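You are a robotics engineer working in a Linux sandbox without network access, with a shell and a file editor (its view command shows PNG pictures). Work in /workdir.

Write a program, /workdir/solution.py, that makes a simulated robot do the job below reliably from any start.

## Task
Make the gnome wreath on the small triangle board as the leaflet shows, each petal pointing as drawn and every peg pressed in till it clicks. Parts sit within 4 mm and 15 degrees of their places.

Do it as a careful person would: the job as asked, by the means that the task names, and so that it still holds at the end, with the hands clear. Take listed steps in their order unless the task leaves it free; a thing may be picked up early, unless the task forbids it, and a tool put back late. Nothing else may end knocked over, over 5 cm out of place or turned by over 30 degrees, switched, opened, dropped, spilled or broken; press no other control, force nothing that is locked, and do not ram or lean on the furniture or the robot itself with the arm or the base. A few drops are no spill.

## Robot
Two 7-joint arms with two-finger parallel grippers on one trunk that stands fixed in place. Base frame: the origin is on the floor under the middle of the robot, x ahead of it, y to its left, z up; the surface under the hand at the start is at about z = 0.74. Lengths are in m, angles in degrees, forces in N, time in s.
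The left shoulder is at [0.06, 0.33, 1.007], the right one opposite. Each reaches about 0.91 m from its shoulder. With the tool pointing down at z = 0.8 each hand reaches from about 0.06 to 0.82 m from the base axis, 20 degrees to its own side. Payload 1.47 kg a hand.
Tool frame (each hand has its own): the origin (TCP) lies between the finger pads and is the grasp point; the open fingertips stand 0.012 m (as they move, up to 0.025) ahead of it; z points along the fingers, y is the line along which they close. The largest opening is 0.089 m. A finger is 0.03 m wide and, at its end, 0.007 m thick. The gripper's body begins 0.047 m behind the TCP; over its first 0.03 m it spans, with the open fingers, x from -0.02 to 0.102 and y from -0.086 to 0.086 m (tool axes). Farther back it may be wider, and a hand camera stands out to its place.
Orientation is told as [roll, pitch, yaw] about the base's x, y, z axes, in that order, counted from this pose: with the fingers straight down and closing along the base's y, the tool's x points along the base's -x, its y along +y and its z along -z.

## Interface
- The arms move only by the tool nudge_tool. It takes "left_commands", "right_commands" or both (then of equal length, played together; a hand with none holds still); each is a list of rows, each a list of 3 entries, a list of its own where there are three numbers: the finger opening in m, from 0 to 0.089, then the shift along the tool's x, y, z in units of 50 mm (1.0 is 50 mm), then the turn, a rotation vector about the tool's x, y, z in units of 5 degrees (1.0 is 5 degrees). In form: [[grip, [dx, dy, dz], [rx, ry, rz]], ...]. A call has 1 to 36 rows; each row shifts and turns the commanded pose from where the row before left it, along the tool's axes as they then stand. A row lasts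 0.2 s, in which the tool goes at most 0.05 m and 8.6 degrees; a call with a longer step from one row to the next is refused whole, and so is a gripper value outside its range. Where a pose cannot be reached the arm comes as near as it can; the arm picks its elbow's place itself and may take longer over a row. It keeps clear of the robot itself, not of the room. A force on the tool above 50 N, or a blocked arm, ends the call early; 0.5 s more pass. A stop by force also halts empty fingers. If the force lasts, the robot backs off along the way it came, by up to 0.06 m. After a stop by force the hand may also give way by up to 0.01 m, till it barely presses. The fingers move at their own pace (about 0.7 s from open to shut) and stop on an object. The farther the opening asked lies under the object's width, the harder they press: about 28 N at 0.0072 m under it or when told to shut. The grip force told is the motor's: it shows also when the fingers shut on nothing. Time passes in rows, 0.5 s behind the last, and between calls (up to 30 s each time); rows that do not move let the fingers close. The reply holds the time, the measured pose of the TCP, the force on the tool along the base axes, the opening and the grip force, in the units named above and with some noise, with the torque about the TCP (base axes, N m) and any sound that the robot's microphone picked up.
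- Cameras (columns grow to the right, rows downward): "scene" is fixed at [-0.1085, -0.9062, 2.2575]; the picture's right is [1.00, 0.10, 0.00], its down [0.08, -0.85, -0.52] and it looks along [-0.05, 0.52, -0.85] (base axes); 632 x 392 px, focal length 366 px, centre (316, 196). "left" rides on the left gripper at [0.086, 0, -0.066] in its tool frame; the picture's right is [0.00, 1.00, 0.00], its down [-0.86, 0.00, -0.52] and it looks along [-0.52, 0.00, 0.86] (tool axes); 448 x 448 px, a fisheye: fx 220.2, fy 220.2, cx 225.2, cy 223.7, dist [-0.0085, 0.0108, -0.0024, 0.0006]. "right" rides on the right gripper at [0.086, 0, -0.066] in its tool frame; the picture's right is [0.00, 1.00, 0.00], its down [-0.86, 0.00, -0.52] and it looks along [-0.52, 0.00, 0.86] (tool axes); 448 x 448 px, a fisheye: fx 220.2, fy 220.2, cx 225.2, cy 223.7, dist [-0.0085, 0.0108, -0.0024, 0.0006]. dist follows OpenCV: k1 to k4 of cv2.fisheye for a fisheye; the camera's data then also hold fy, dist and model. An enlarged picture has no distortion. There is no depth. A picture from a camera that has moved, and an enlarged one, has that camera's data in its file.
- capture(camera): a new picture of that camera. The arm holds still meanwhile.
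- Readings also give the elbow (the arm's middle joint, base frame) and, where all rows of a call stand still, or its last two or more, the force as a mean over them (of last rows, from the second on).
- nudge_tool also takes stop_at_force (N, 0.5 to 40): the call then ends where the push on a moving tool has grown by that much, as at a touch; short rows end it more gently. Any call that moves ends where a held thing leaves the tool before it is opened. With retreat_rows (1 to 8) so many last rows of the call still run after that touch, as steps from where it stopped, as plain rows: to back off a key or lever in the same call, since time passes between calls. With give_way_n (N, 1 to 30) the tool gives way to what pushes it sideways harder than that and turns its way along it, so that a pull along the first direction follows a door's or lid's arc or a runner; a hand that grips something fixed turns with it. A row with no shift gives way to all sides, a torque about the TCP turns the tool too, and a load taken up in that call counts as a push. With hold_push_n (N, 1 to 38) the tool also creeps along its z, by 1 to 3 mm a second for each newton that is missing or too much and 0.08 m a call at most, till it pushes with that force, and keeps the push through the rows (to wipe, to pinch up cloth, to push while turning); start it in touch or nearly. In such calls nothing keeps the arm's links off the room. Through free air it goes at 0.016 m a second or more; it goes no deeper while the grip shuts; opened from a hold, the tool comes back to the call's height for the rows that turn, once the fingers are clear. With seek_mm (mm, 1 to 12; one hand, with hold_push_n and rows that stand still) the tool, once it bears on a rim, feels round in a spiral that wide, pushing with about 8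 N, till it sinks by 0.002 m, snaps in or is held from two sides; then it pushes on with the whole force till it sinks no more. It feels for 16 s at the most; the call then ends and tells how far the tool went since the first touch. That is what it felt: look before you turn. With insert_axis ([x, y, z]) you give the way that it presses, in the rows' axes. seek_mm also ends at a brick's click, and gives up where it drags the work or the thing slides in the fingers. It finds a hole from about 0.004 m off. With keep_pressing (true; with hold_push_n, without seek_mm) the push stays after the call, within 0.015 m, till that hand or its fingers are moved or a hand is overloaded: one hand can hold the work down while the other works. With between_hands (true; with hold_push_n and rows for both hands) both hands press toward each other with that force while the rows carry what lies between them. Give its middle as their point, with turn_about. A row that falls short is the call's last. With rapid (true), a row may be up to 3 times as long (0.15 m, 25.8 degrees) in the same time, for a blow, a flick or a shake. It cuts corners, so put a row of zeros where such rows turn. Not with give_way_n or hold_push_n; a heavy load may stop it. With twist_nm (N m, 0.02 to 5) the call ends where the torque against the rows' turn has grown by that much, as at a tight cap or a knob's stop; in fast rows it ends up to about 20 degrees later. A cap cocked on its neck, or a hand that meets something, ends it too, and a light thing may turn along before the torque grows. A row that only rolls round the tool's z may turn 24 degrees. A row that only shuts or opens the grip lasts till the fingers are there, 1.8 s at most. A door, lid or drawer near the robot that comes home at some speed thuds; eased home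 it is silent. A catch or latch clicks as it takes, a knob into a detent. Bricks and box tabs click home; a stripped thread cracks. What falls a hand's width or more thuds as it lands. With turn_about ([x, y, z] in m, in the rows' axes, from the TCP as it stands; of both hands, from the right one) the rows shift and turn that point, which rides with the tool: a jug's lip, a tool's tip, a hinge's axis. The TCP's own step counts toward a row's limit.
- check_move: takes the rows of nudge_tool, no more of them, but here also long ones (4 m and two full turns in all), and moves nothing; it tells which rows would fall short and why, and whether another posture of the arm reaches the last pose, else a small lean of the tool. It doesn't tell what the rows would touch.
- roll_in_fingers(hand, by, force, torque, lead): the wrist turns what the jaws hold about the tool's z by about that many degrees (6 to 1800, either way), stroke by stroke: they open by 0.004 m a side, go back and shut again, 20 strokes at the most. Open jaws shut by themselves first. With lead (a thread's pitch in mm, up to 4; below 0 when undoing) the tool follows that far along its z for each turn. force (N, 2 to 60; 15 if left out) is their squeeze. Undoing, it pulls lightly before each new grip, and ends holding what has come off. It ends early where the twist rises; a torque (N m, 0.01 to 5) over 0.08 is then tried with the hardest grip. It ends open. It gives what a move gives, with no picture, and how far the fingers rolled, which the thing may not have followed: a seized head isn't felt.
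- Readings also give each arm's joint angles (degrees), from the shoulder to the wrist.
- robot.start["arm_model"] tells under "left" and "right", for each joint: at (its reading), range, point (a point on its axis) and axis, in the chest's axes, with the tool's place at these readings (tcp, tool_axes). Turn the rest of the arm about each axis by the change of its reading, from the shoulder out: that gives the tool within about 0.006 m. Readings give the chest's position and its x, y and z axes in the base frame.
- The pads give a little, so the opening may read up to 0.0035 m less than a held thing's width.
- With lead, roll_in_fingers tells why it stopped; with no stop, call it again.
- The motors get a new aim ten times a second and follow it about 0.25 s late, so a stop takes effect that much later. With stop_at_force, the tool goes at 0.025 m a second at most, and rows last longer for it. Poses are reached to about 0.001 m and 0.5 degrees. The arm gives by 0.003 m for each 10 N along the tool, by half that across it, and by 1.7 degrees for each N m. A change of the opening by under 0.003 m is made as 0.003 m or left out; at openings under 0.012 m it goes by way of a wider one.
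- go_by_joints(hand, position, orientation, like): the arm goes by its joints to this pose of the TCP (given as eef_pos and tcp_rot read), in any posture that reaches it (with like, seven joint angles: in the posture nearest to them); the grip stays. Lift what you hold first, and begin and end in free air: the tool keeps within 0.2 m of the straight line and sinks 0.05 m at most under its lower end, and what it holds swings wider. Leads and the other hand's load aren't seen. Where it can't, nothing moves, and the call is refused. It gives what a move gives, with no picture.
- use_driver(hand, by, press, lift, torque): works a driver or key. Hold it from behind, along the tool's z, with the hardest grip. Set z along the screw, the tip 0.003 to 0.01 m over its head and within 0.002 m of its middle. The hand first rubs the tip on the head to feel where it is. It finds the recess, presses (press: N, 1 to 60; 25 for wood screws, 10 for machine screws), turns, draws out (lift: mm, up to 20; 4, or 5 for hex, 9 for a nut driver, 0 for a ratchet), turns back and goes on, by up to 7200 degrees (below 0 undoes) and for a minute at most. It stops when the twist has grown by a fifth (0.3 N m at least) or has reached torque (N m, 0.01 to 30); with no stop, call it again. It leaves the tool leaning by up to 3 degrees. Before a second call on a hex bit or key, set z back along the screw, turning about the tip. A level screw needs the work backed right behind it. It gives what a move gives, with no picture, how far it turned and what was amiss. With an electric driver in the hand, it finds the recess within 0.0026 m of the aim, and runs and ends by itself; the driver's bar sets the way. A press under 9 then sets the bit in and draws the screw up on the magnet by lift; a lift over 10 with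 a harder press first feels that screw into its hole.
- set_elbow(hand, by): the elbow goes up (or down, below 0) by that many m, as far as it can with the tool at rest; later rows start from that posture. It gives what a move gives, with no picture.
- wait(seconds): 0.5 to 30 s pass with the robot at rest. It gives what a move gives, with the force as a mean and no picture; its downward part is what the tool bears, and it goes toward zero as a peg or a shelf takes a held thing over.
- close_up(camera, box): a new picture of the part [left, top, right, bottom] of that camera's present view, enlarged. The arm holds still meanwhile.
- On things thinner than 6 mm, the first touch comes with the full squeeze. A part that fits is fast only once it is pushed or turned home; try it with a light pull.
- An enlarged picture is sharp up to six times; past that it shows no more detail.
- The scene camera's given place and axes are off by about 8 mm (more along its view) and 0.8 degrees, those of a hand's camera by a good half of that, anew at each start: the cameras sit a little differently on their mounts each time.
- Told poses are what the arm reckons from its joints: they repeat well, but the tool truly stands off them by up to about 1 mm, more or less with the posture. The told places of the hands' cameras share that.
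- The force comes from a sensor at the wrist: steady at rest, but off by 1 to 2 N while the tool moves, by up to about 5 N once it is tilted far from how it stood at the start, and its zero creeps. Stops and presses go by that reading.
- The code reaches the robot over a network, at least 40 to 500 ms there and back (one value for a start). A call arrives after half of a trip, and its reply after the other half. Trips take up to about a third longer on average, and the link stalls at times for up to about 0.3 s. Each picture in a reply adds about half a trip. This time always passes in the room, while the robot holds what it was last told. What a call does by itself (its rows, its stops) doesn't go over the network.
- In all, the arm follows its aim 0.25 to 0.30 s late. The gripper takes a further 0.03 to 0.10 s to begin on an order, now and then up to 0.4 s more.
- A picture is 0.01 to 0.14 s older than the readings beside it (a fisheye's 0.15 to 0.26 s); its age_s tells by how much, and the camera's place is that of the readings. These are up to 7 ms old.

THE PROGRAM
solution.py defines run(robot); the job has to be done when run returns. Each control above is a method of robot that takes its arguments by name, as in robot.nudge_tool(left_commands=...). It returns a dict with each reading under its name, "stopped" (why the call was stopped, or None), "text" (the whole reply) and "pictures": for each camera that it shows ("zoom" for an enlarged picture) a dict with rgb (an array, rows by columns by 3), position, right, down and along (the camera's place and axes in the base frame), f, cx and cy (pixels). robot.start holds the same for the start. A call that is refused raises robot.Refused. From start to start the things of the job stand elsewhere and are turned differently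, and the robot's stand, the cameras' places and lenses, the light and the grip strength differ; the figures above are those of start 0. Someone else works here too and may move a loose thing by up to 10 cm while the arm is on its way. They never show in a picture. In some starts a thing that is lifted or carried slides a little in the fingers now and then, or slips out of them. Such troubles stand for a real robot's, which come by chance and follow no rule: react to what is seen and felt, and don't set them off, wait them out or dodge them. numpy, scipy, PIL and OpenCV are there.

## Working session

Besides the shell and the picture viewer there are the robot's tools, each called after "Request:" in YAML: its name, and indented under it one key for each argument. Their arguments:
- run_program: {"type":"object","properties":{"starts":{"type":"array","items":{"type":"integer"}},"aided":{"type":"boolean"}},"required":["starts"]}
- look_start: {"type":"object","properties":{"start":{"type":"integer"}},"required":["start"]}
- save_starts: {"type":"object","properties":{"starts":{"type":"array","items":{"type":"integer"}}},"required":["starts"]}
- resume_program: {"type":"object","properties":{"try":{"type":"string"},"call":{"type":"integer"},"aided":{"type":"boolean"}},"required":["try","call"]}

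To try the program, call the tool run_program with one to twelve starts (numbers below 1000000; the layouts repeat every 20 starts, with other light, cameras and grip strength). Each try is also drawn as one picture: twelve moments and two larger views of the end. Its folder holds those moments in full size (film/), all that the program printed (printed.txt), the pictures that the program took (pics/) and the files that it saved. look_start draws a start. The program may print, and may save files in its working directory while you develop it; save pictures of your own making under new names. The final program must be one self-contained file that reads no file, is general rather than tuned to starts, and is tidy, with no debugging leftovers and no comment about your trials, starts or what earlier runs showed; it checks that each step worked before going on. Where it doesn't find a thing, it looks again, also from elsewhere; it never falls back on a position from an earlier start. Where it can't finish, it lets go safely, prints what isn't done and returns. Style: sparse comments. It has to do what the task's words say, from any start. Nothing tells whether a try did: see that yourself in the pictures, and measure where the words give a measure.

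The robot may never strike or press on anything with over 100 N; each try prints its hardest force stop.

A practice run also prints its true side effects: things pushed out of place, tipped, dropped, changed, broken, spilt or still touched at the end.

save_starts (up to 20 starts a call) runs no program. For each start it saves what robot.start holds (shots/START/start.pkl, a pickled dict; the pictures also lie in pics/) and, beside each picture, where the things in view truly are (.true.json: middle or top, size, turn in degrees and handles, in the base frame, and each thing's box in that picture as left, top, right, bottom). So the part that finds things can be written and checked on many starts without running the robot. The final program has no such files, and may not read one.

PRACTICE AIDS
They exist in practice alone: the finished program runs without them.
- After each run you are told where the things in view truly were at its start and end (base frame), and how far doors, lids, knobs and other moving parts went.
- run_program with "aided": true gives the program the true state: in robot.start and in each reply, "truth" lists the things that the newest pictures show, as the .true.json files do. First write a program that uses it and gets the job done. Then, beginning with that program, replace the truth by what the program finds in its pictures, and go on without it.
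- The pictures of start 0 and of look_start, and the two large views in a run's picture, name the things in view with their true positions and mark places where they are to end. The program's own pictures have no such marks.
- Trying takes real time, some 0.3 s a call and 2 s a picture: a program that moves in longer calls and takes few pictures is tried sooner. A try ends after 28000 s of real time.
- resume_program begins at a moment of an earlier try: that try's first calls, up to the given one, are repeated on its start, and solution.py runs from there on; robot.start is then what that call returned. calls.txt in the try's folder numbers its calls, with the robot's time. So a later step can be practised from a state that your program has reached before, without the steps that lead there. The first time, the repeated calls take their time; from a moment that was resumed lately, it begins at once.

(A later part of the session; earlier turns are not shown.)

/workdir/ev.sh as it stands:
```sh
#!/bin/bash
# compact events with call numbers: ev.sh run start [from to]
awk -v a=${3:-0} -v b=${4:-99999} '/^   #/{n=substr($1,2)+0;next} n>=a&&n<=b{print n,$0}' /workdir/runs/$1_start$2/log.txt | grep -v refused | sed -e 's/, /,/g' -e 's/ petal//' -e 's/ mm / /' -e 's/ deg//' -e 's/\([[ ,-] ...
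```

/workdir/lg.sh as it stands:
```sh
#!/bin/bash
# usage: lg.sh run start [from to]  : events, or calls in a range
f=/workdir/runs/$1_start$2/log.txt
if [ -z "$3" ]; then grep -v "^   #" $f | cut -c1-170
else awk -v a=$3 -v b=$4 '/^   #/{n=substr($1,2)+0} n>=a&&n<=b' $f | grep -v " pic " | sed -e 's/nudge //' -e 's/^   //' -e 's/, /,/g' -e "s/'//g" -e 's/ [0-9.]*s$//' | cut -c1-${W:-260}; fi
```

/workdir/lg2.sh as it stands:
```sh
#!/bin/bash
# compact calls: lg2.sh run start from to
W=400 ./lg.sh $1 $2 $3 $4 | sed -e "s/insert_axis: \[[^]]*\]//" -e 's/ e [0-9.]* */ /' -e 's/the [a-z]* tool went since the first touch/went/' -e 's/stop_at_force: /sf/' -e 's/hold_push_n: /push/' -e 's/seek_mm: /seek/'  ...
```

```bash
cd /workdir; cat src/e_track.py src/g_scan.py src/j_grasps.py; cat data5.py
```

```text
# ---------------------------------------------------------------- fitting a shape to pictures

def in_sight(view, points, screens):
    """Which points the picture shows, past the hands and the screens (pairs of solid and pose)."""
    seen = view.holds(view.project(points), 3)
    way = np.linalg.norm(points - view.eye, axis=1)
    for solid, T in [(gripper(width), T) for T, width in view.hands] + screens:
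        back = inv(T)
        seen &= solid.entry(apply(back, view.eye), apply(back, points)) > 1 - 1.5 * MM / way
    return seen


def nearest_edges(view, points, normals, contrasts, span):
    """How far along each normal the likeliest edge lies, and how strong it is."""
    pixel = np.median(np.linalg.norm(view.project(points + MM * normals) - view.project(points), axis=1))
    step = max(0.7 / pixel, 0.35) * MM
    marks = np.arange(-int(span / step) - 2, int(span / step) + 3) * step
    along = np.cross(normals, unit(points - view.eye))[:, None] * np.array([[-2], [0], [2]]) * step
    light = view.sample(view.light, (points[:, None] + along)[:, :, None] + normals[:, None, None] * marks[:, None])
    tones = light / light.mean((1, 2), keepdims=True) @ TONES
    change = np.gradient(tones.mean(1), axis=1)
    rise = np.maximum(-np.einsum('ijk,ik->ij', change, contrasts), 0) + 0.35 * np.linalg.norm(change, axis=-1)
    rise -= np.linalg.norm(tones[:, 2] - tones[:, 0], axis=-1) / 8
    rise *= 0.5 * MM / step
    before, here, after = rise[:, :-2], rise[:, 1:-1], rise[:, 2:]
    peaks = np.where((here >= before) & (here > after), np.maximum(here - 0.005, 0), 0)
    best = np.arange(len(points)), (peaks * np.exp(-(marks[1:-1] / span) ** 2)).argmax(1)
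    fine = (after - before)[best] / np.maximum(2 * (2 * here - before - after)[best], 1e-6)
    return marks[1:-1][best[1]] + step * np.clip(fine, -1, 1), peaks[best]


def outline_edges(solid, T, views, screens, span, swell, sway):
    found, spacing = [np.zeros((0, 9))], np.clip(solid.radius / 25, 1.5 * MM, 7 * MM)
    for view in views:
        right = view.T[:3, 0]
        points, normals, contrasts = solid.outline(apply(inv(T), view.eye), spacing)
        points, normals = apply(T, points + swell * normals) + sway * right, normals @ T[:3, :3].T
        seen = in_sight(view, points + MM * normals, screens)
        if seen.any():
            offsets, strength = nearest_edges(view, points[seen], normals[seen], contrasts[seen], span)
            found.append(np.c_[points[seen], normals[seen], normals[seen] @ right, offsets, strength])
    found = np.vstack(found)
    return found[:, :3], found[:, 3:6], *found[:, 6:].T


# How freely a fit may shift along x, y, z, turn about them, and sway.
ANY_WAY, LEVEL = (1, 1, 1, 1, 1, 1, 0), (1, 1, 0, 0, 0, 1, 0)
Fit = namedtuple('Fit', 'T score trace merit')


def track(solid, T, views, screens, spans=(4, 3, 2, 1.5), freedom=ANY_WAY, pivot=None, chance=0.2):
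    """The pose near T whose outline lies on the pictures' edges, with the share of it that does.

    The trace is that share with faint edges counted too, and the merit counts the matches beyond
    those expected by chance. Two more unknowns are fitted: the sway, a sideways error of the
    camera's place, and how far blur makes the outline swell.
    """
    stiffness = np.diag(np.r_[np.repeat([0.3, 3e-5, 0.3], [3, 3, 1]) / (np.square(freedom) + 1e-8), 10])
    pivot, total = apply(T, solid.middle) if pivot is None else pivot, np.zeros(8)
    for span in np.array(spans) * MM:
        points, normals, sideways, offsets, strength = outline_edges(solid, T, views, screens, span, total[7], total[6])
        if len(points) < 12:
            return Fit(T, 0.0, 0.0, -np.inf)
        J = np.c_[normals, np.cross(points - pivot - total[:3], normals), sideways, np.ones(len(points))]
        step, clear = np.zeros(8), strength / (strength + 0.03)
        for softness in (1, 0.5, 0.3, 0.25):
            weights = clear / (1 + ((offsets - J @ step) / (softness * span)) ** 2) ** 2
            step = np.linalg.solve(J.T * weights @ J + stiffness, J.T * weights @ offsets - stiffness @ total)
        near = np.exp(-((offsets - J @ step) / MM) ** 2)
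        T = shift(pivot + total[:3]) @ twist(step) @ shift(-pivot - total[:3]) @ T
        total += step
    return Fit(T, np.mean(near * clear), np.mean(near * strength / (strength + 0.008)), np.sum(near * clear - chance) / len(views))


def best_fit(solid, starts, views, screens, penalty=lambda T: 0, **limits):
    """Tracks from many starts and drops the worse ones round by round."""
    for spans in ((5, 3.5), (3, 2), (3, 2, 1.5)):
        fits = [track(solid, T, views, screens, spans, **limits) for T in starts]
        fits.sort(key=lambda fit: penalty(fit.T) - fit.merit)
        starts = [fit.T for fit in fits[:max(len(fits) // 4, 3)]]
    return fits[0]


# ---------------------------------------------------------------- finding things

def edge_map(view, level, cell, low, high):
    """The picture's edge directions as laid on a level plane, and that map's corner."""
    height = view.eye[2] - level
    low = np.maximum(np.minimum(low, view.eye[:2] + 1.5 * (low - view.eye[:2])), view.eye[:2] - height)
    high = np.minimum(np.maximum(high, view.eye[:2] + 1.5 * (high - view.eye[:2])), view.eye[:2] + height)
    if np.any(high - low < 10 * cell):
        return None
    spots = np.dstack(np.meshgrid(np.arange(low[0], high[0], cell), np.arange(low[1], high[1], cell), [level]))
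    soft = cv2.GaussianBlur(np.log(view.light) @ TONES, (0, 0), 1.3 * cell * view.f / height)
    flat = view.sample(soft @ np.float32([[1, 0], [0, 1.2], [0, 1.2]]), spots)
    slopes = np.dstack([cv2.Sobel(flat, -1, 1, 0), cv2.Sobel(flat, -1, 0, 1)]) / np.float32(8 * cell / MM)
    size = np.linalg.norm(slopes, axis=-1) + 1e-6
    peak = cv2.dilate(size, np.ones((5, 5), np.uint8))
    seen = view.holds(view.project(spots), 2) & (np.linalg.norm(spots - view.eye, axis=-1) < 1.42 * height)
    slopes *= (seen * (size / peak) ** 1.2 / np.hypot(size, 0.02))[..., None]
    return slopes, np.dstack([(slopes ** 2).sum(-1), seen]).astype(np.float32), low


def edge_cloud(views, low, high, table, cell):
    """Points in space where the pictures agree on an edge: a sweep of level planes, strip by strip."""
    if high[1] - low[1] > 0.3:
        cut = (low[1] + high[1]) / 2
        strips = (low, np.array([high[0], cut])), (np.array([low[0], cut]), high)
        return np.vstack([edge_cloud(views, *strip, table, cell) for strip in strips])
    maps = [(view.eye, edge_map(view, table, cell, low, high)) for view in views]
    size = np.ceil((high - low) / cell).astype(int)
    best, heights = np.zeros((2, size[1], size[0]), np.float32)
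    for z in table + np.arange(-1.5, 85, 1.5) * MM:
        total, tally = np.zeros((size[1], size[0], 4), np.float32), np.zeros((size[1], size[0], 2), np.float32)
        for eye, (slopes, counts, corner) in (entry for entry in maps if entry[1]):
            scale = (eye[2] - table) / (eye[2] - z)
            offset = (eye[:2] + scale * (low - eye[:2]) - corner) / cell
            first = np.clip(-offset / scale, 0, size).astype(int)
            last = np.clip((counts.shape[1::-1] - offset) / scale, 0, size).astype(int)
            if np.all(last > first):
                M = np.c_[scale * np.eye(2), offset + scale * first]
                for source, target in ((slopes, total), (counts, tally)):
                    target[first[1]:last[1], first[0]:last[0]] += cv2.warpAffine(
                        source, M, (last - first).tolist(), flags=cv2.INTER_LINEAR | cv2.WARP_INVERSE_MAP)
        pairs = tally[..., 1] * (tally[..., 1] - 1)
        agreement = cv2.GaussianBlur((np.einsum('ijk,ijk->ij', total, total) - tally[..., 0]) / (pairs + 4), (0, 0), 0.8)
        heights[agreement > best] = z
        best = np.maximum(best, agreement)
    rows, cols = np.nonzero((best > 0.17) & (best > 0.87 * cv2.dilate(best, np.ones((3, 3), np.uint8))))
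    return np.c_[low[0] + cell * cols, low[1] + cell * rows, heights[rows, cols]]


def clumps(points, gap, least):
    """The groups of at least so many points that hang together, the largest first."""
    pairs = cKDTree(points).query_pairs(gap, output_type='ndarray')
    links = coo_matrix((np.ones(len(pairs)), pairs.T), shape=(len(points),) * 2)
    labels = connected_components(links, directed=False)[1]
    counts = np.bincount(labels)
    return [points[labels == k] for k in np.argsort(-counts) if counts[k] >= least]


@lru_cache(maxsize=None)
def outlines(solid):
    """The solid's silhouette from every side, padded to one length, with weights."""
    sides = directions(250)
    found = [solid.outline(solid.middle + 0.25 * side, solid.radius / 10)[0] - solid.middle for side in sides]
    count = max(map(len, found))
    return (sides, np.array([np.resize(points, (count, 3)) for points in found]),
            np.array([np.arange(count) < len(points) for points in found]))


def guesses(solid, cloud, clump, table, starts=500):
    """Poses whose silhouettes from above lie along the cloud, at the clump; the best first."""
    cell, chance = 2 * MM, np.random.default_rng(len(cloud))
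    low = cloud.min(0) - 0.02
    grid = np.full(np.ceil((cloud.max(0) + 0.02 - low) / cell).astype(int), -1)
    grid[tuple(((cloud - low) / cell).astype(int).T)] = np.arange(len(cloud))
    nearest = grid[tuple(ndimage.distance_transform_edt(grid < 0, return_distances=False, return_indices=True))]
    sides, shapes, valid = outlines(solid)
    seeds = clump[chance.integers(len(clump), size=60)]
    seeds = np.array([cloud[np.linalg.norm(cloud - seed, axis=1) < solid.radius].mean(0) for seed in seeds])
    p = seeds[chance.integers(60, size=starts)] + chance.normal(0, 4 * MM, (starts, 3))
    R = Rotation.from_quat(chance.normal(size=(starts, 4))).as_matrix()
    for k, soft in enumerate(np.geomspace(8 * MM, 1.8 * MM, 18)):
        side = (R[:, 2] @ sides.T).argmax(1)
        points = shapes[side] @ R.transpose(0, 2, 1) + p[:, None]
        cells = np.clip(((points - low) / cell).astype(int), 0, np.array(grid.shape) - 1)
        pull = cloud[nearest[cells[..., 0], cells[..., 1], cells[..., 2]]] - points
        match = valid[side] / (1 + (pull ** 2).sum(-1) / soft ** 2)
        sunk = np.maximum(table - (points[..., 2]).min(1), 0)
        merit = (match - 0.45 * valid[side]).sum(1) - sunk / MM
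        weights = (match ** 2 / (match ** 2).sum(1, keepdims=True))[..., None]
        centre = (weights * points).sum(1)
        arms = points - centre[:, None]
        spread = (weights * arms).transpose(0, 2, 1) @ arms
        inertia = np.trace(spread, axis1=1, axis2=2)[:, None, None] * np.eye(3) - spread + 1e-6 * np.eye(3)
        turn = np.linalg.solve(inertia, (weights * np.cross(arms, pull)).sum(1)[..., None])[..., 0]
        step = Rotation.from_rotvec(1.5 * turn).as_matrix()
        R, p = step @ R, (step @ (p - centre)[..., None])[..., 0] + centre + 1.5 * (weights * pull).sum(1)
        keep = np.argsort(-merit)[:len(p) // 2 if k in (3, 7) else len(p)]
        R, p = R[keep], p[keep]
    return [pose(r, middle - r @ solid.middle) for r, middle in zip(R, p)]


def alike(solid, A, B, tolerance):
    """Whether the solid fills much the same space at both poses."""
    probes = np.vstack([piece[[0, len(piece) // 2, -1]] for piece in solid.pieces])
    return solid.distance(apply(inv(B) @ A, probes)).max() < tolerance


def colour_share(kind, T, views, screens):
    """How much of what the pictures show at this pose has the part's colour."""
    points = apply(T, SOLIDS[kind].skin[::5])
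    votes = [[False]]
    for view in views:
        seen = points[in_sight(view, points, screens)]
        if len(seen):
            votes.append(has_colour(kind, view.tones_at(seen)))
    return np.concatenate(votes).mean()


def beside_colour(kind, cloud, views):
    """The cloud's points that most pictures show next to the part's colour."""
    votes, counts = np.zeros((2, len(cloud)))
    for view in views if len(cloud) else []:
        size = 2 * int(2.5 * MM * view.f / (view.eye[2] - cloud[0, 2]) + 0.5) + 1
        mask = cv2.medianBlur(has_colour(kind, view.tones(view.light)).astype(np.uint8), 3)
        seen = view.holds(view.project(cloud))
        if seen.any():
            votes[seen] += view.sample(cv2.dilate(mask, np.ones((size, size), np.uint8)), cloud[seen, None])[:, 0]
            counts[seen] += 1
    return cloud[votes > 0.6 * counts]


def from_above(views, point):
    return [view for view in views if angle(view.eye - point, Z) < 42 * DEG and view.holds(view.project(point), 10)]


def distinct(solid, poses, count):
    chosen = []
    for T in poses:
        if len(chosen) < count and not any(alike(solid, T, other, 4 * MM) for other in chosen):
            chosen.append(T)
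    return chosen


# ---------------------------------------------------------------- grasps

# G is the tool's pose in the part's frame. Passes counts the hand-overs before it can be pressed in.
# A part pivots under a hard push unless the grasp is firm.
Grasp = namedtuple('Grasp', 'G width opening depth passes cost firm')

BALLS = ('nose', 'pompom')
SYMMETRY = {'brim': 2, 'snowflake': 6, 'nose': 24, 'pompom': 24}


def spins(kind):
    return turned(Z, np.linspace(0, 360, SYMMETRY.get(kind, 1), endpoint=False), 0 * Z)


PINCH = 0.018 * Z

# Tilts of a grasp that the closing fingers take out again, shallower reaches and sidesteps, with their costs.
SKEWS = list(zip(turned(X, (0, -16, 16, -32, 32), PINCH), (0, 1.2, 1.2, 4, 4)))
SHORTFALLS = [(0, 0), (3.5 * MM, 2), (7 * MM, 5)]
SIDESTEPS = [(0, 0), (-9 * MM, 2.5), (9 * MM, 2.5)]


def variants(part, grasp):
    """Tool poses that give much the same grasp of the part, with their costs."""
    loose = part.state == 'loose'
    skews = SKEWS[:1 if part.kind in BALLS else 5 if loose else 3]
    shortfalls = [(back, cost) for back, cost in SHORTFALLS[:3 if loose else 1] if back <= grasp.depth]
    sidesteps = SIDESTEPS[:3 if loose and part.kind not in BALLS and grasp.passes else 1]
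    return [(part.T @ grasp.G @ skew @ shift([aside, 0, -back]), first + second + third)
            for (skew, first), (back, second), (aside, third) in product(skews, shortfalls, sidesteps)]


def grips(point, approach, closing, depth, width, passes, cost, firm=True):
    """Grasps whose fingertips reach depth past the point, either way round, opened wide or just enough."""
    origin = np.array(point) * MM + approach * (depth * MM - fingertip(width * MM))
    return [Grasp(pose(np.array([np.cross(side, approach), side, approach]).T, origin),
                  width * MM, (width + play) * MM, depth * MM, passes, cost + extra, firm)
            for side in (closing, -closing) for play, extra in ((17, 0), (10, 1))]


def peg_grips():
    return [grasp for turn in range(0, 180, 30) for grasp in grips((0, 0, -5), Z, heading(turn * DEG), 3.5, 8, 1, 7)]


def on_leaf(along):
    return LEAF_ROOT + along * (LEAF_TIP - LEAF_ROOT)


def petal_grips():
    found = peg_grips() + grips((2.5, 0, 14), -Z, Y, 8, 25, 0, 3, firm=False)
    for x, pitch, cost in ((-4.5, 0, 0), (-4.5, 20, 1), (-3, 40, 2)):
        found += grips((x, 0, 14), rot(-Y * pitch * DEG) @ -Z, Y, 8, 17, 0, cost)
    for pitch in (70, 100, 130, 155, 180, 205, 225):
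        found += grips((-1, 0, 6), rot(-Y * pitch * DEG) @ -Z, Y, 6, 17, 2, 0)
    for turn in range(-30, 211, 20):
        for along, depth, cost in ((0.55, 10, 0), (0.55, 4, 1.5), (0.4, 9, 1), (0.68, 8, 0.7)):
            found += grips(on_leaf(along), rot(LEAF_NORMAL * turn * DEG) @ Y, LEAF_NORMAL, depth, 8, 1,
                           cost + 2 * (abs(turn - 90) > 100))
    return found


def ball_grips(radius, height):
    found = []
    for pitch in range(0, 166, 15):
        approach = rot(Y * pitch * DEG) @ -Z
        for roll in (0, -35, 35) if pitch else (0,):
            for depth, cost in ((10, 0), (6, 0.7)):
                found += grips(height * Z, approach, rot(approach * roll * DEG) @ Y, depth, 2 * radius,
                               int(pitch > 60), cost + abs(roll) / 35)
    return found


def brim_grips():
    found = []
    for x in (0, -35, 35, -65, 65):
        for pitch in (0, -25, 25):
            cost, R = abs(x) / 40 + abs(pitch) / 25, rot(Y * pitch * DEG)
            found += grips((x, 0, 17.5), R @ -Z, Y, 7, 31, int(abs(x) > 40), cost)
            found += grips((x, 0, 17.5), R @ Z, Y, 7, 31, 1, cost)
            if abs(x) != 35:
                found += grips((x, 0, 17.5), rot(Z * pitch * DEG) @ Y, Z, 7, 35, 1, cost)
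    return found


def snowflake_grips():
    knob = [grasp for turn in (0, 30) for grasp in grips((0, 0, 5.5), -Z, heading(turn * DEG), 0, 14.6, 0, 0)]
    return knob + peg_grips() + grips((0, 0, 2.2), Z, X, 1.5, 44, 1, 1) + grips((0, 11, 2.2), -Y, Z, 0, 4, 2, 0)


GRASPS = {'white petal': petal_grips(), 'red petal': petal_grips(), 'brim': brim_grips(),
          'nose': ball_grips(20.8, 20.5), 'pompom': ball_grips(19.4, 24), 'snowflake': snowflake_grips()}
exec(open('/workdir/data4.py').read())
def _un(o):
    if isinstance(o,dict):
        if o.get('view') is True:
            o=dict(o); o['rgb']=cv2.imdecode(o['png'],-1); return V(o)
        return {k:_un(v) for k,v in o.items()}
    if isinstance(o,list): return [_un(v) for v in o]
    return o
def recs(run,s,tags=None):
    f=open('/workdir/runs/%s_start%d/rec.pkl'%(run,s),'rb');out=[]
    while True:
        try: r=pickle.load(f)
        except EOFError: break
        except Exception as e: print(e);break
        if tags is None or r['tag'] in tags: out.append(_un(r))
    return out
def scene_of(d):
    s=Scene(d['kit']);s.board=d['board'];s.clutter=d['clutter']
    s.leaflet=[(Solid(c/MM),T) for c,T in d['leaflet']]
    s.parts=[Part(p['kind'],p['T'],p['state']) for p in d['parts']]
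    return s
def delta(A, B, at=0 * Z):
    return '%s mm %s deg' % (np.round((apply(B, at) - apply(A, at)) / MM, 1).tolist(), np.round(rotvec(B[:3, :3] @ A[:3, :3].T) / DEG).astype(int).tolist())
```

```bash
cd /workdir; ./ev.sh 031 68 740 1100 | head -70; cat t50.py; cat src/dev_job.py | head -90
```

```text
748 EXAMINE snowflake [.534 .05 .76 ] True [-,.2,-.6] [-1,-1,0]
748 PICK snowflake loose [.534 .05 .76 ] left p1 w44/61 at[0,0,4] z[,,1] t8 skew 16
750 LAST .85 [-.1,.4,] [0,0,0]
764 INS .62 w27.2 [-2.4,-.4,-2.6] [-137,66,18]
764 SETDOWN left snowflake
791 LOOKFOR [.669 .281 .757] 0 ['snowflake']
791 EXAMINE snowflake [.669 .281 .757] False [,,] [0,0,0]
873 STOCK 0 19 ['snowflake'] [ .4407 -.0545 .7623] []
887 LOOKFOR [ .711 -.502 .74 ] 0 ['snowflake']
898 LOOKFOR [ .71 -.322 .74 ] 0 ['snowflake']
909 LOOKFOR [ .71 -.142 .74 ] 0 ['snowflake']
922 LOOKFOR [.71 .038 .74 ] 0 ['snowflake']
933 LOOKFOR [.71 .218 .74 ] 0 ['snowflake']
944 LOOKFOR [.71 .398 .74 ] 0 ['snowflake']
959 LOOKFOR [ .341 -.503 .74 ] 0 ['snowflake']
970 LOOKFOR [ .34 -.323 .74 ] 0 ['snowflake']
982 LOOKFOR [ .34 -.143 .74 ] 0 ['snowflake']
996 LOOKFOR [.34 .037 .74 ] 0 ['snowflake']
1007 LOOKFOR [.34 .217 .74 ] 0 ['snowflake']
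1019 LOOKFOR [.34 .397 .74 ] 0 ['snowflake']
1034 LOOKFOR [ .521 -.503 .74 ] 0 ['snowflake']
1045 LOOKFOR [ .52 -.323 .74 ] 0 ['snowflake']
1056 LOOKFOR [ .52 -.143 .74 ] 0 ['snowflake']
1069 LOOKFOR [.52 .037 .74 ] 0 ['snowflake']
1080 LOOKFOR [.52 .217 .74 ] 0 ['snowflake']
1091 LOOKFOR [.52 .397 .74 ] 0 ['snowflake']
exec(open('data5.py').read())
f=open('runs/031_start68/rec.pkl','rb');ims=[]
while True:
    r=pickle.load(f)
    if r['tag']=='stock' and r['call']==873: break
r=_un(r);sc=scene_of(r['scene']);vs=r['views']
for k,v in enumerate(vs[:20]):
    m=cv2.medianBlur(has_colour('snowflake',v.tones(v.light)).astype(np.uint8),5)
    if m.sum()>800: print(k,v.eye.round(3),v.on_level(np.array(ndimage.center_of_mass(m))[::-1],sc.table+.01).round(3))
ims=[draw(v,[(RACKS,sc.kit),(TRAY,sc.kit)],1,sp=4) for v in vs[:15]]
cv2.imwrite('tmp/a.png',grid(ims,5,300)[...,::-1])


import traceback
REC = open('rec.pkl', 'wb')
def rec(tag, **k):
    def plain(o):
        if isinstance(o, View):
            return dict(view=True, png=cv2.imencode('.png', o.rgb)[1], f=o.f, cx=o.centre[0] + .5, cy=o.centre[1] + .5, side=o.side, tool=o.tool, mount=inv(o.tool) @ o.T, hands=o.hands, cast=o.cast)
        if isinstance(o, Part): return dict(kind=o.kind, T=o.T, state=o.state)
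        if isinstance(o, Scene): return dict(kit=o.kit, board=o.board, parts=plain(o.parts), leaflet=[(s.corners, T) for s, T in o.leaflet], clutter=o.clutter)
        if isinstance(o, Grasp): return o._asdict()
        if isinstance(o, dict): return {k: plain(v) for k, v in o.items()}
        if isinstance(o, (list, tuple)): return [plain(v) for v in o]
        return o
    pickle.dump(dict(tag=tag, call=NCALL[0], **plain(k)), REC); REC.flush()
def gname(g): return 'p%d w%d/%d at%s z%s' % (g.passes, g.width*1000, g.opening*1000, np.round((g.G[:3,3]+g.G[:3,2]*fingertip(g.width))*1000).astype(int).tolist(), np.round(g.G[:3,2],1).tolist())
def delta(A, B, at=0 * Z):
    return '%s mm %s deg' % (np.round((apply(B, at) - apply(A, at)) / MM, 1).tolist(), np.round(rotvec(B[:3, :3] @ A[:3, :3].T) / DEG).astype(int).tolist())
SEEN = []
_look = Arm.look
def look(self, *a):
    v = _look(self, *a); SEEN.append(v); del SEEN[:-6]; return v
Arm.look = look
LASTFIT = [None]
_track = track
def track(*a, **k):
    LASTFIT[0] = _track(*a, **k); return LASTFIT[0]
_print = print
def print(*a, **k):
    if 'file' in k: return _print(*a, **k)
    log('!!', *a); text = str(a[0]).replace('; trying again', '')[:90]
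    if text not in SAID or 'trying' not in a[0]: _print('#%d' % NCALL[0], text)
    SAID.add(text)
    SETBACKS[0] += 1
    if SETBACKS[0] > MAXSET: raise KeyboardInterrupt
SAID = set(); SETBACKS = [0]; MAXSET = 22
def hook(name, before=None, after=None):
    f = getattr(Job, name)
    def g(self, *a, **k):
        state = before(self, *a, **k) if before else None
        try:
            return f(self, *a, **k)
        finally:
            if after: after(self, state, *a, **k)
    setattr(Job, name, g)
hook('take_stock', None, lambda j, s, views: (rec('stock', views=views, scene=j.scene), log('STOCK', sum(p.state == 'racked' for p in j.scene.parts), len(j.scene.parts), j.scene.wanting(), j.scene.board[:3, 3].round(4), [(k, q.round(2).tolist()) for k, q in j.doubts[:3]])))
hook('fill', lambda j, kind, place: log('=== FILL', kind, (place[:3, 3] / MM).round().tolist()))
hook('examine', lambda j, p: p.T, lambda j, T, p: (rec('examine', views=SEEN[-5:], part=p, before=T, scene=j.scene), log('EXAMINE', p.kind, p.middle.round(3), p.examined, delta(T, p.T))))
hook('look_for', lambda j, *a: len(j.scene.parts), lambda j, n, spot, *a: (rec('lookfor', views=SEEN[-5:], spot=spot, scene=j.scene), log('LOOKFOR', spot.round(3), len(j.scene.parts) - n, j.scene.wanting())))
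hook('pick', lambda j, p, arm, g, G: log('PICK', p.kind, p.state, p.middle.round(3), arm.side, gname(g), 'tilt %d skew %d' % (tilt(p.T @ G) / DEG, angle(G[:3, 2], g.G[:3, 2]) / DEG)))
hook('last_look', lambda j, arm, p: p.T, lambda j, T, arm, p: (rec('last', views=SEEN[-1:], part=p, before=T, scene=j.scene), log('LAST %.2f' % LASTFIT[0].score, delta(T, LASTFIT[0].T))))
_fih = fit_in_hand
def fit_in_hand(part, grasp, width, views):
    fit = _fih(part, grasp, width, views)
    rec('inspect', views=views, kind=part.kind, grasp=grasp, fit=fit.T, width=width)
    log('INSPECT %.2f w%.1f' % (fit.score, width / MM), delta(inv(grasp.G), fit.T))
    return fit
hook('push_aside', lambda j, p: log('PUSH', p.kind, p.middle.round(3)))
hook('set_down', lambda j, arm: log('SETDOWN', arm.side, arm.part.kind))
hook('tamp', lambda j, p: log('TAMP', p.kind))
hook('hand_over', lambda j, giver, g, T: log('HANDOVER from', giver.side, gname(g), 'tilts %d %d' % (tilt(T @ giver.grasp.G) / DEG, tilt(T @ g.G) / DEG)))
hook('locate_board', lambda j, *a: j.scene.board, lambda j, T, arm, place: (rec('board', views=SEEN[-1:], before=T, scene=j.scene, place=place, held=arm.T @ inv(arm.grasp.G)), log('BOARD %.2f' % LASTFIT[0].score, delta(T, j.scene.board))))
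hook('press', lambda j, arm, place, tool: log('PRESS', arm.side, 'tilt %d' % (tilt(tool) / DEG), 'goal', tool[:3, 3].round(4)))
def final_look(j):
    views = j.circle(apply(j.scene.board, [0, -0.05, 0]), 0.2)
    rec('final', views=views, scene=j.scene)
_wind = Job.wind_up
def wind_up(j):
    if not any(a.part for a in j.hands): final_look(j)
    _wind(j)
Job.wind_up = wind_up
_run = run
def run(robot):
    try:
        _run(robot)
    except KeyboardInterrupt:
        _print('too many setbacks')
    except Exception:
        log(traceback.format_exc()); _print(traceback.format_exc()[-500:])
```

```bash
cd /workdir; ./ev.sh 031 68 1092 99999 | grep -v LOOKFOR | head -20; cat runs/031_start68/printed.txt | tail; ls runs/031_start68 runs/031_start68/film; ./lg2.sh 031 68 745 812
```

```text
1174 STOCK 0 19 ['snowflake'] [ .4407 -.0545 .7623] []
1483 STOCK 0 19 ['snowflake'] [ .4407 -.0545 .7623] []
1658 !! Giving up: too many tries at a snowflake.
1670 !! Not pressed in: 1 x snowflake
#726 the snowflake slipped out
#1658 Giving up: too many tries at a snowflake.
#1670 Not pressed in: 1 x snowflake
runs/031_start68:
calls.txt
film
film.png
log.txt
pics
printed.txt
rec.pkl
solution.py

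runs/031_start68/film:
00_0s.png
01_55s.png
02_162s.png
03_265s.png
04_513s.png
05_792s.png
06_1086s.png
07_1336s.png
08_1828s.png
09_2285s.png
10_2965s.png
11_3250s.png
#745 1496.2 l 11  [.5338,.0496,.9095] [-.1,-.1,80.0] F [.7,-.8,.9] w.0888  
#747 1499.2 l 11  [.5341,.0497,.9099] [.1,.0,10.2] F [.7,-.9,1.0] w.0888  
EXAMINE snowflake [.534 0.05  0.76 ] True [-.0,.2,-.6] mm [-1,-1,0] deg
PICK snowflake loose [.534 0.05  0.76 ] left p1 w44/61 at[0,0,4] z[.0,.0,1.0] tilt 8 skew 16
#749 1511.0 l 29  [.528,.036,.8513] [-5.6,6.7,-156.5] F [.7,-1.0,1.1] w.0608  
LAST 0.85 [-.1,.4,.0] mm [0,0,0] deg
#751 1512.3 l 2  [.5312,.0418,.8121] [-5.5,6.7,-156.5] F [.5,-1.0,1.2] w.0608  
#752 1514.3 l 7 {sf8} [.5337,.0461,.7824] [-5.8,6.8,-156.2] F [.7,-1.0,1.1] w.0608  
#753 1516.0 l 3  [.5347,.0456,.7859] [-5.2,7.0,-156.1] F [1.1,-.3,6.9] w.0272  
#754 1517.8 l 6 {sf12} [.5333,.0454,.8074] [-5.6,6.9,-156.2] F [.6,-1.0,1.0] w.0272  
#755 1519.7 l 6 {sf12} [.5327,.0454,.8324] [-5.6,6.9,-156.2] F [.9,-.9,1.1] w.0272  
#756 1521.5 l 6  [.5331,.0454,.8818] [-5.6,6.9,-156.2] F [.6,-.7,1.0] w.0272  
#757 1524.8 l 13  [.4997,.0176,.8662] [54.6,4.2,177.3] F [1.0,-.7,1.1] w.0272  
#758 1528.4 r 15  [.5007,-.1265,.8824] [.3,59.9,-89.5] F [.1,.1,.7] w.0888  
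#760 1531.3 l 10  [.5,.017,.8664] [31.5,48.1,129.4] F [.8,-.8,1.1] w.0272  
#762 1534.1 l 10  [.5004,.0173,.8662] [-38.8,42.1,39.5] F [.8,-.9,1.1] w.0264  
#764 1538.3 r 13  [.3601,-.5394,1.0504] [-.2,-.1,-90.2] F [.1,-.5,.8] w.0888  
INSPECT 0.62 w27.2 [-2.4,-.4,-2.6] mm [-137,66,18] deg
SETDOWN left snowflake
#765 1549.5 l 14  [.6698,.277,.8131] [-.1,.1,89.9] F [.8,-1.1,1.4] w.0264  
#766 1552.1 l 10 {sf4} [.6702,.2772,.7749] [.0,.1,89.9] F [.9,-.9,.9] w.0264  {stopped in row 10 (left hand): "the force on the tool changed by as much as was asked; the commanded pose now l
#767 1553.8 l 3  [.6704,.277,.7749] [-.1,.1,89.9] F [.5,-.7,1.3] w.0547  
#768 1555.0 l 3  [.6694,.2776,.8349] [-.1,.1,89.9] F [.5,-.7,.8] w.0547  
#769 1556.6 l 5  [.6702,.2776,.8851] [-.1,.1,89.9] F [.7,-.7,1.3] w.0547  
#770 1559.9 l 11  [.6684,.2813,.9104] [-.2,-.1,10.2] F [.7,-1.3,1.3] w.0888  
#771 1561.1 l 3  [.6683,.2818,.91] [-.2,-.1,10.2] F [.5,-.9,1.3] w.0888  
#773 1564.1 l 11  [.6685,.2814,.9101] [.2,.0,79.9] F [.7,-1.1,1.2] w.0888  
#775 1567.1 l 11  [.6689,.2816,.9106] [-.3,-.2,149.9] F [.6,-1.0,1.2] w.0888  
#777 1570.2 l 11  [.6689,.2816,.9096] [-.1,.0,-140.2] F [.7,-.9,1.3] w.0888  
#779 1573.3 l 11  [.669,.2814,.9099] [.1,-.2,-69.8] F [.7,-1.1,1.3] w.0888  
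#781 1576.8 l 1  [.669,.2815,.91] [.1,-.2,-69.8] F [.7,-1.3,1.1] w.0888  
#782 1578.0 l 3  [.669,.2815,.9101] [-.1,.0,-70.1] F [.9,-1.2,1.0] w.0888  
#784 1581.1 l 11  [.6687,.2816,.9097] [-.3,.2,-139.9] F [.7,-1.0,1.3] w.0888  
#786 1584.1 l 11  [.6691,.2813,.9099] [.1,-.2,149.8] F [.8,-1.1,1.5] w.0888  
#788 1587.2 l 11  [.6689,.2817,.9102] [.1,.0,80.1] F [.7,-.8,1.4] w.0888  
#790 1590.3 l 11  [.6688,.2815,.9097] [.1,-.1,10.2] F [.9,-1.1,1.1] w.0888  
LOOKFOR [.669 0.281 0.757] 0 [snowflake]
EXAMINE snowflake [.669 0.281 0.757] False [.0,.0,.0] mm [0,0,0] deg
#792 1594.9 l 12  [.3611,.5407,1.0497] [.0,.0,89.9] F [.9,-1.2,1.3] w.0888  
#793 1599.5 l 16  [.6319,.0825,.988] [.0,-.1,119.9] F [.8,-1.2,1.0] w.0888  
#795 1601.5 l 6  [.5818,.2028,.9866] [.1,-.1,120.0] F [.8,-.9,1.2] w.0888  
#797 1603.5 l 6  [.6317,.322,.9862] [.1,-.1,120.0] F [.7,-.9,1.2] w.0888  
#799 1605.5 l 6  [.5812,.4418,.986] [.0,.0,120.0] F [.8,-1.0,1.3] w.0888  
#801 1607.6 l 6  [.6318,.5622,.9854] [.0,.0,120.0] F [.7,-1.0,1.1] w.0888  
#803 1609.6 l 6  [.5118,.5019,.9858] [.0,.0,120.0] F [.6,-1.1,1.3] w.0888  
#805 1611.7 l 6  [.4622,.3815,.986] [.0,.0,120.0] F [.6,-.8,1.1] w.0888  {heard: thud,thud}  
#807 1613.8 l 6  [.5122,.2612,.987] [.0,.0,119.9] F [.5,-1.0,1.1] w.0888  
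#809 1615.8 l 6  [.4623,.1419,.9862] [.0,.0,120.0] F [.7,-1.2,1.0] w.0888  
#811 1617.9 l 6  [.5128,.0218,.9867] [.0,.0,120.0] F [.5,-.9,.8] w.0888  
```

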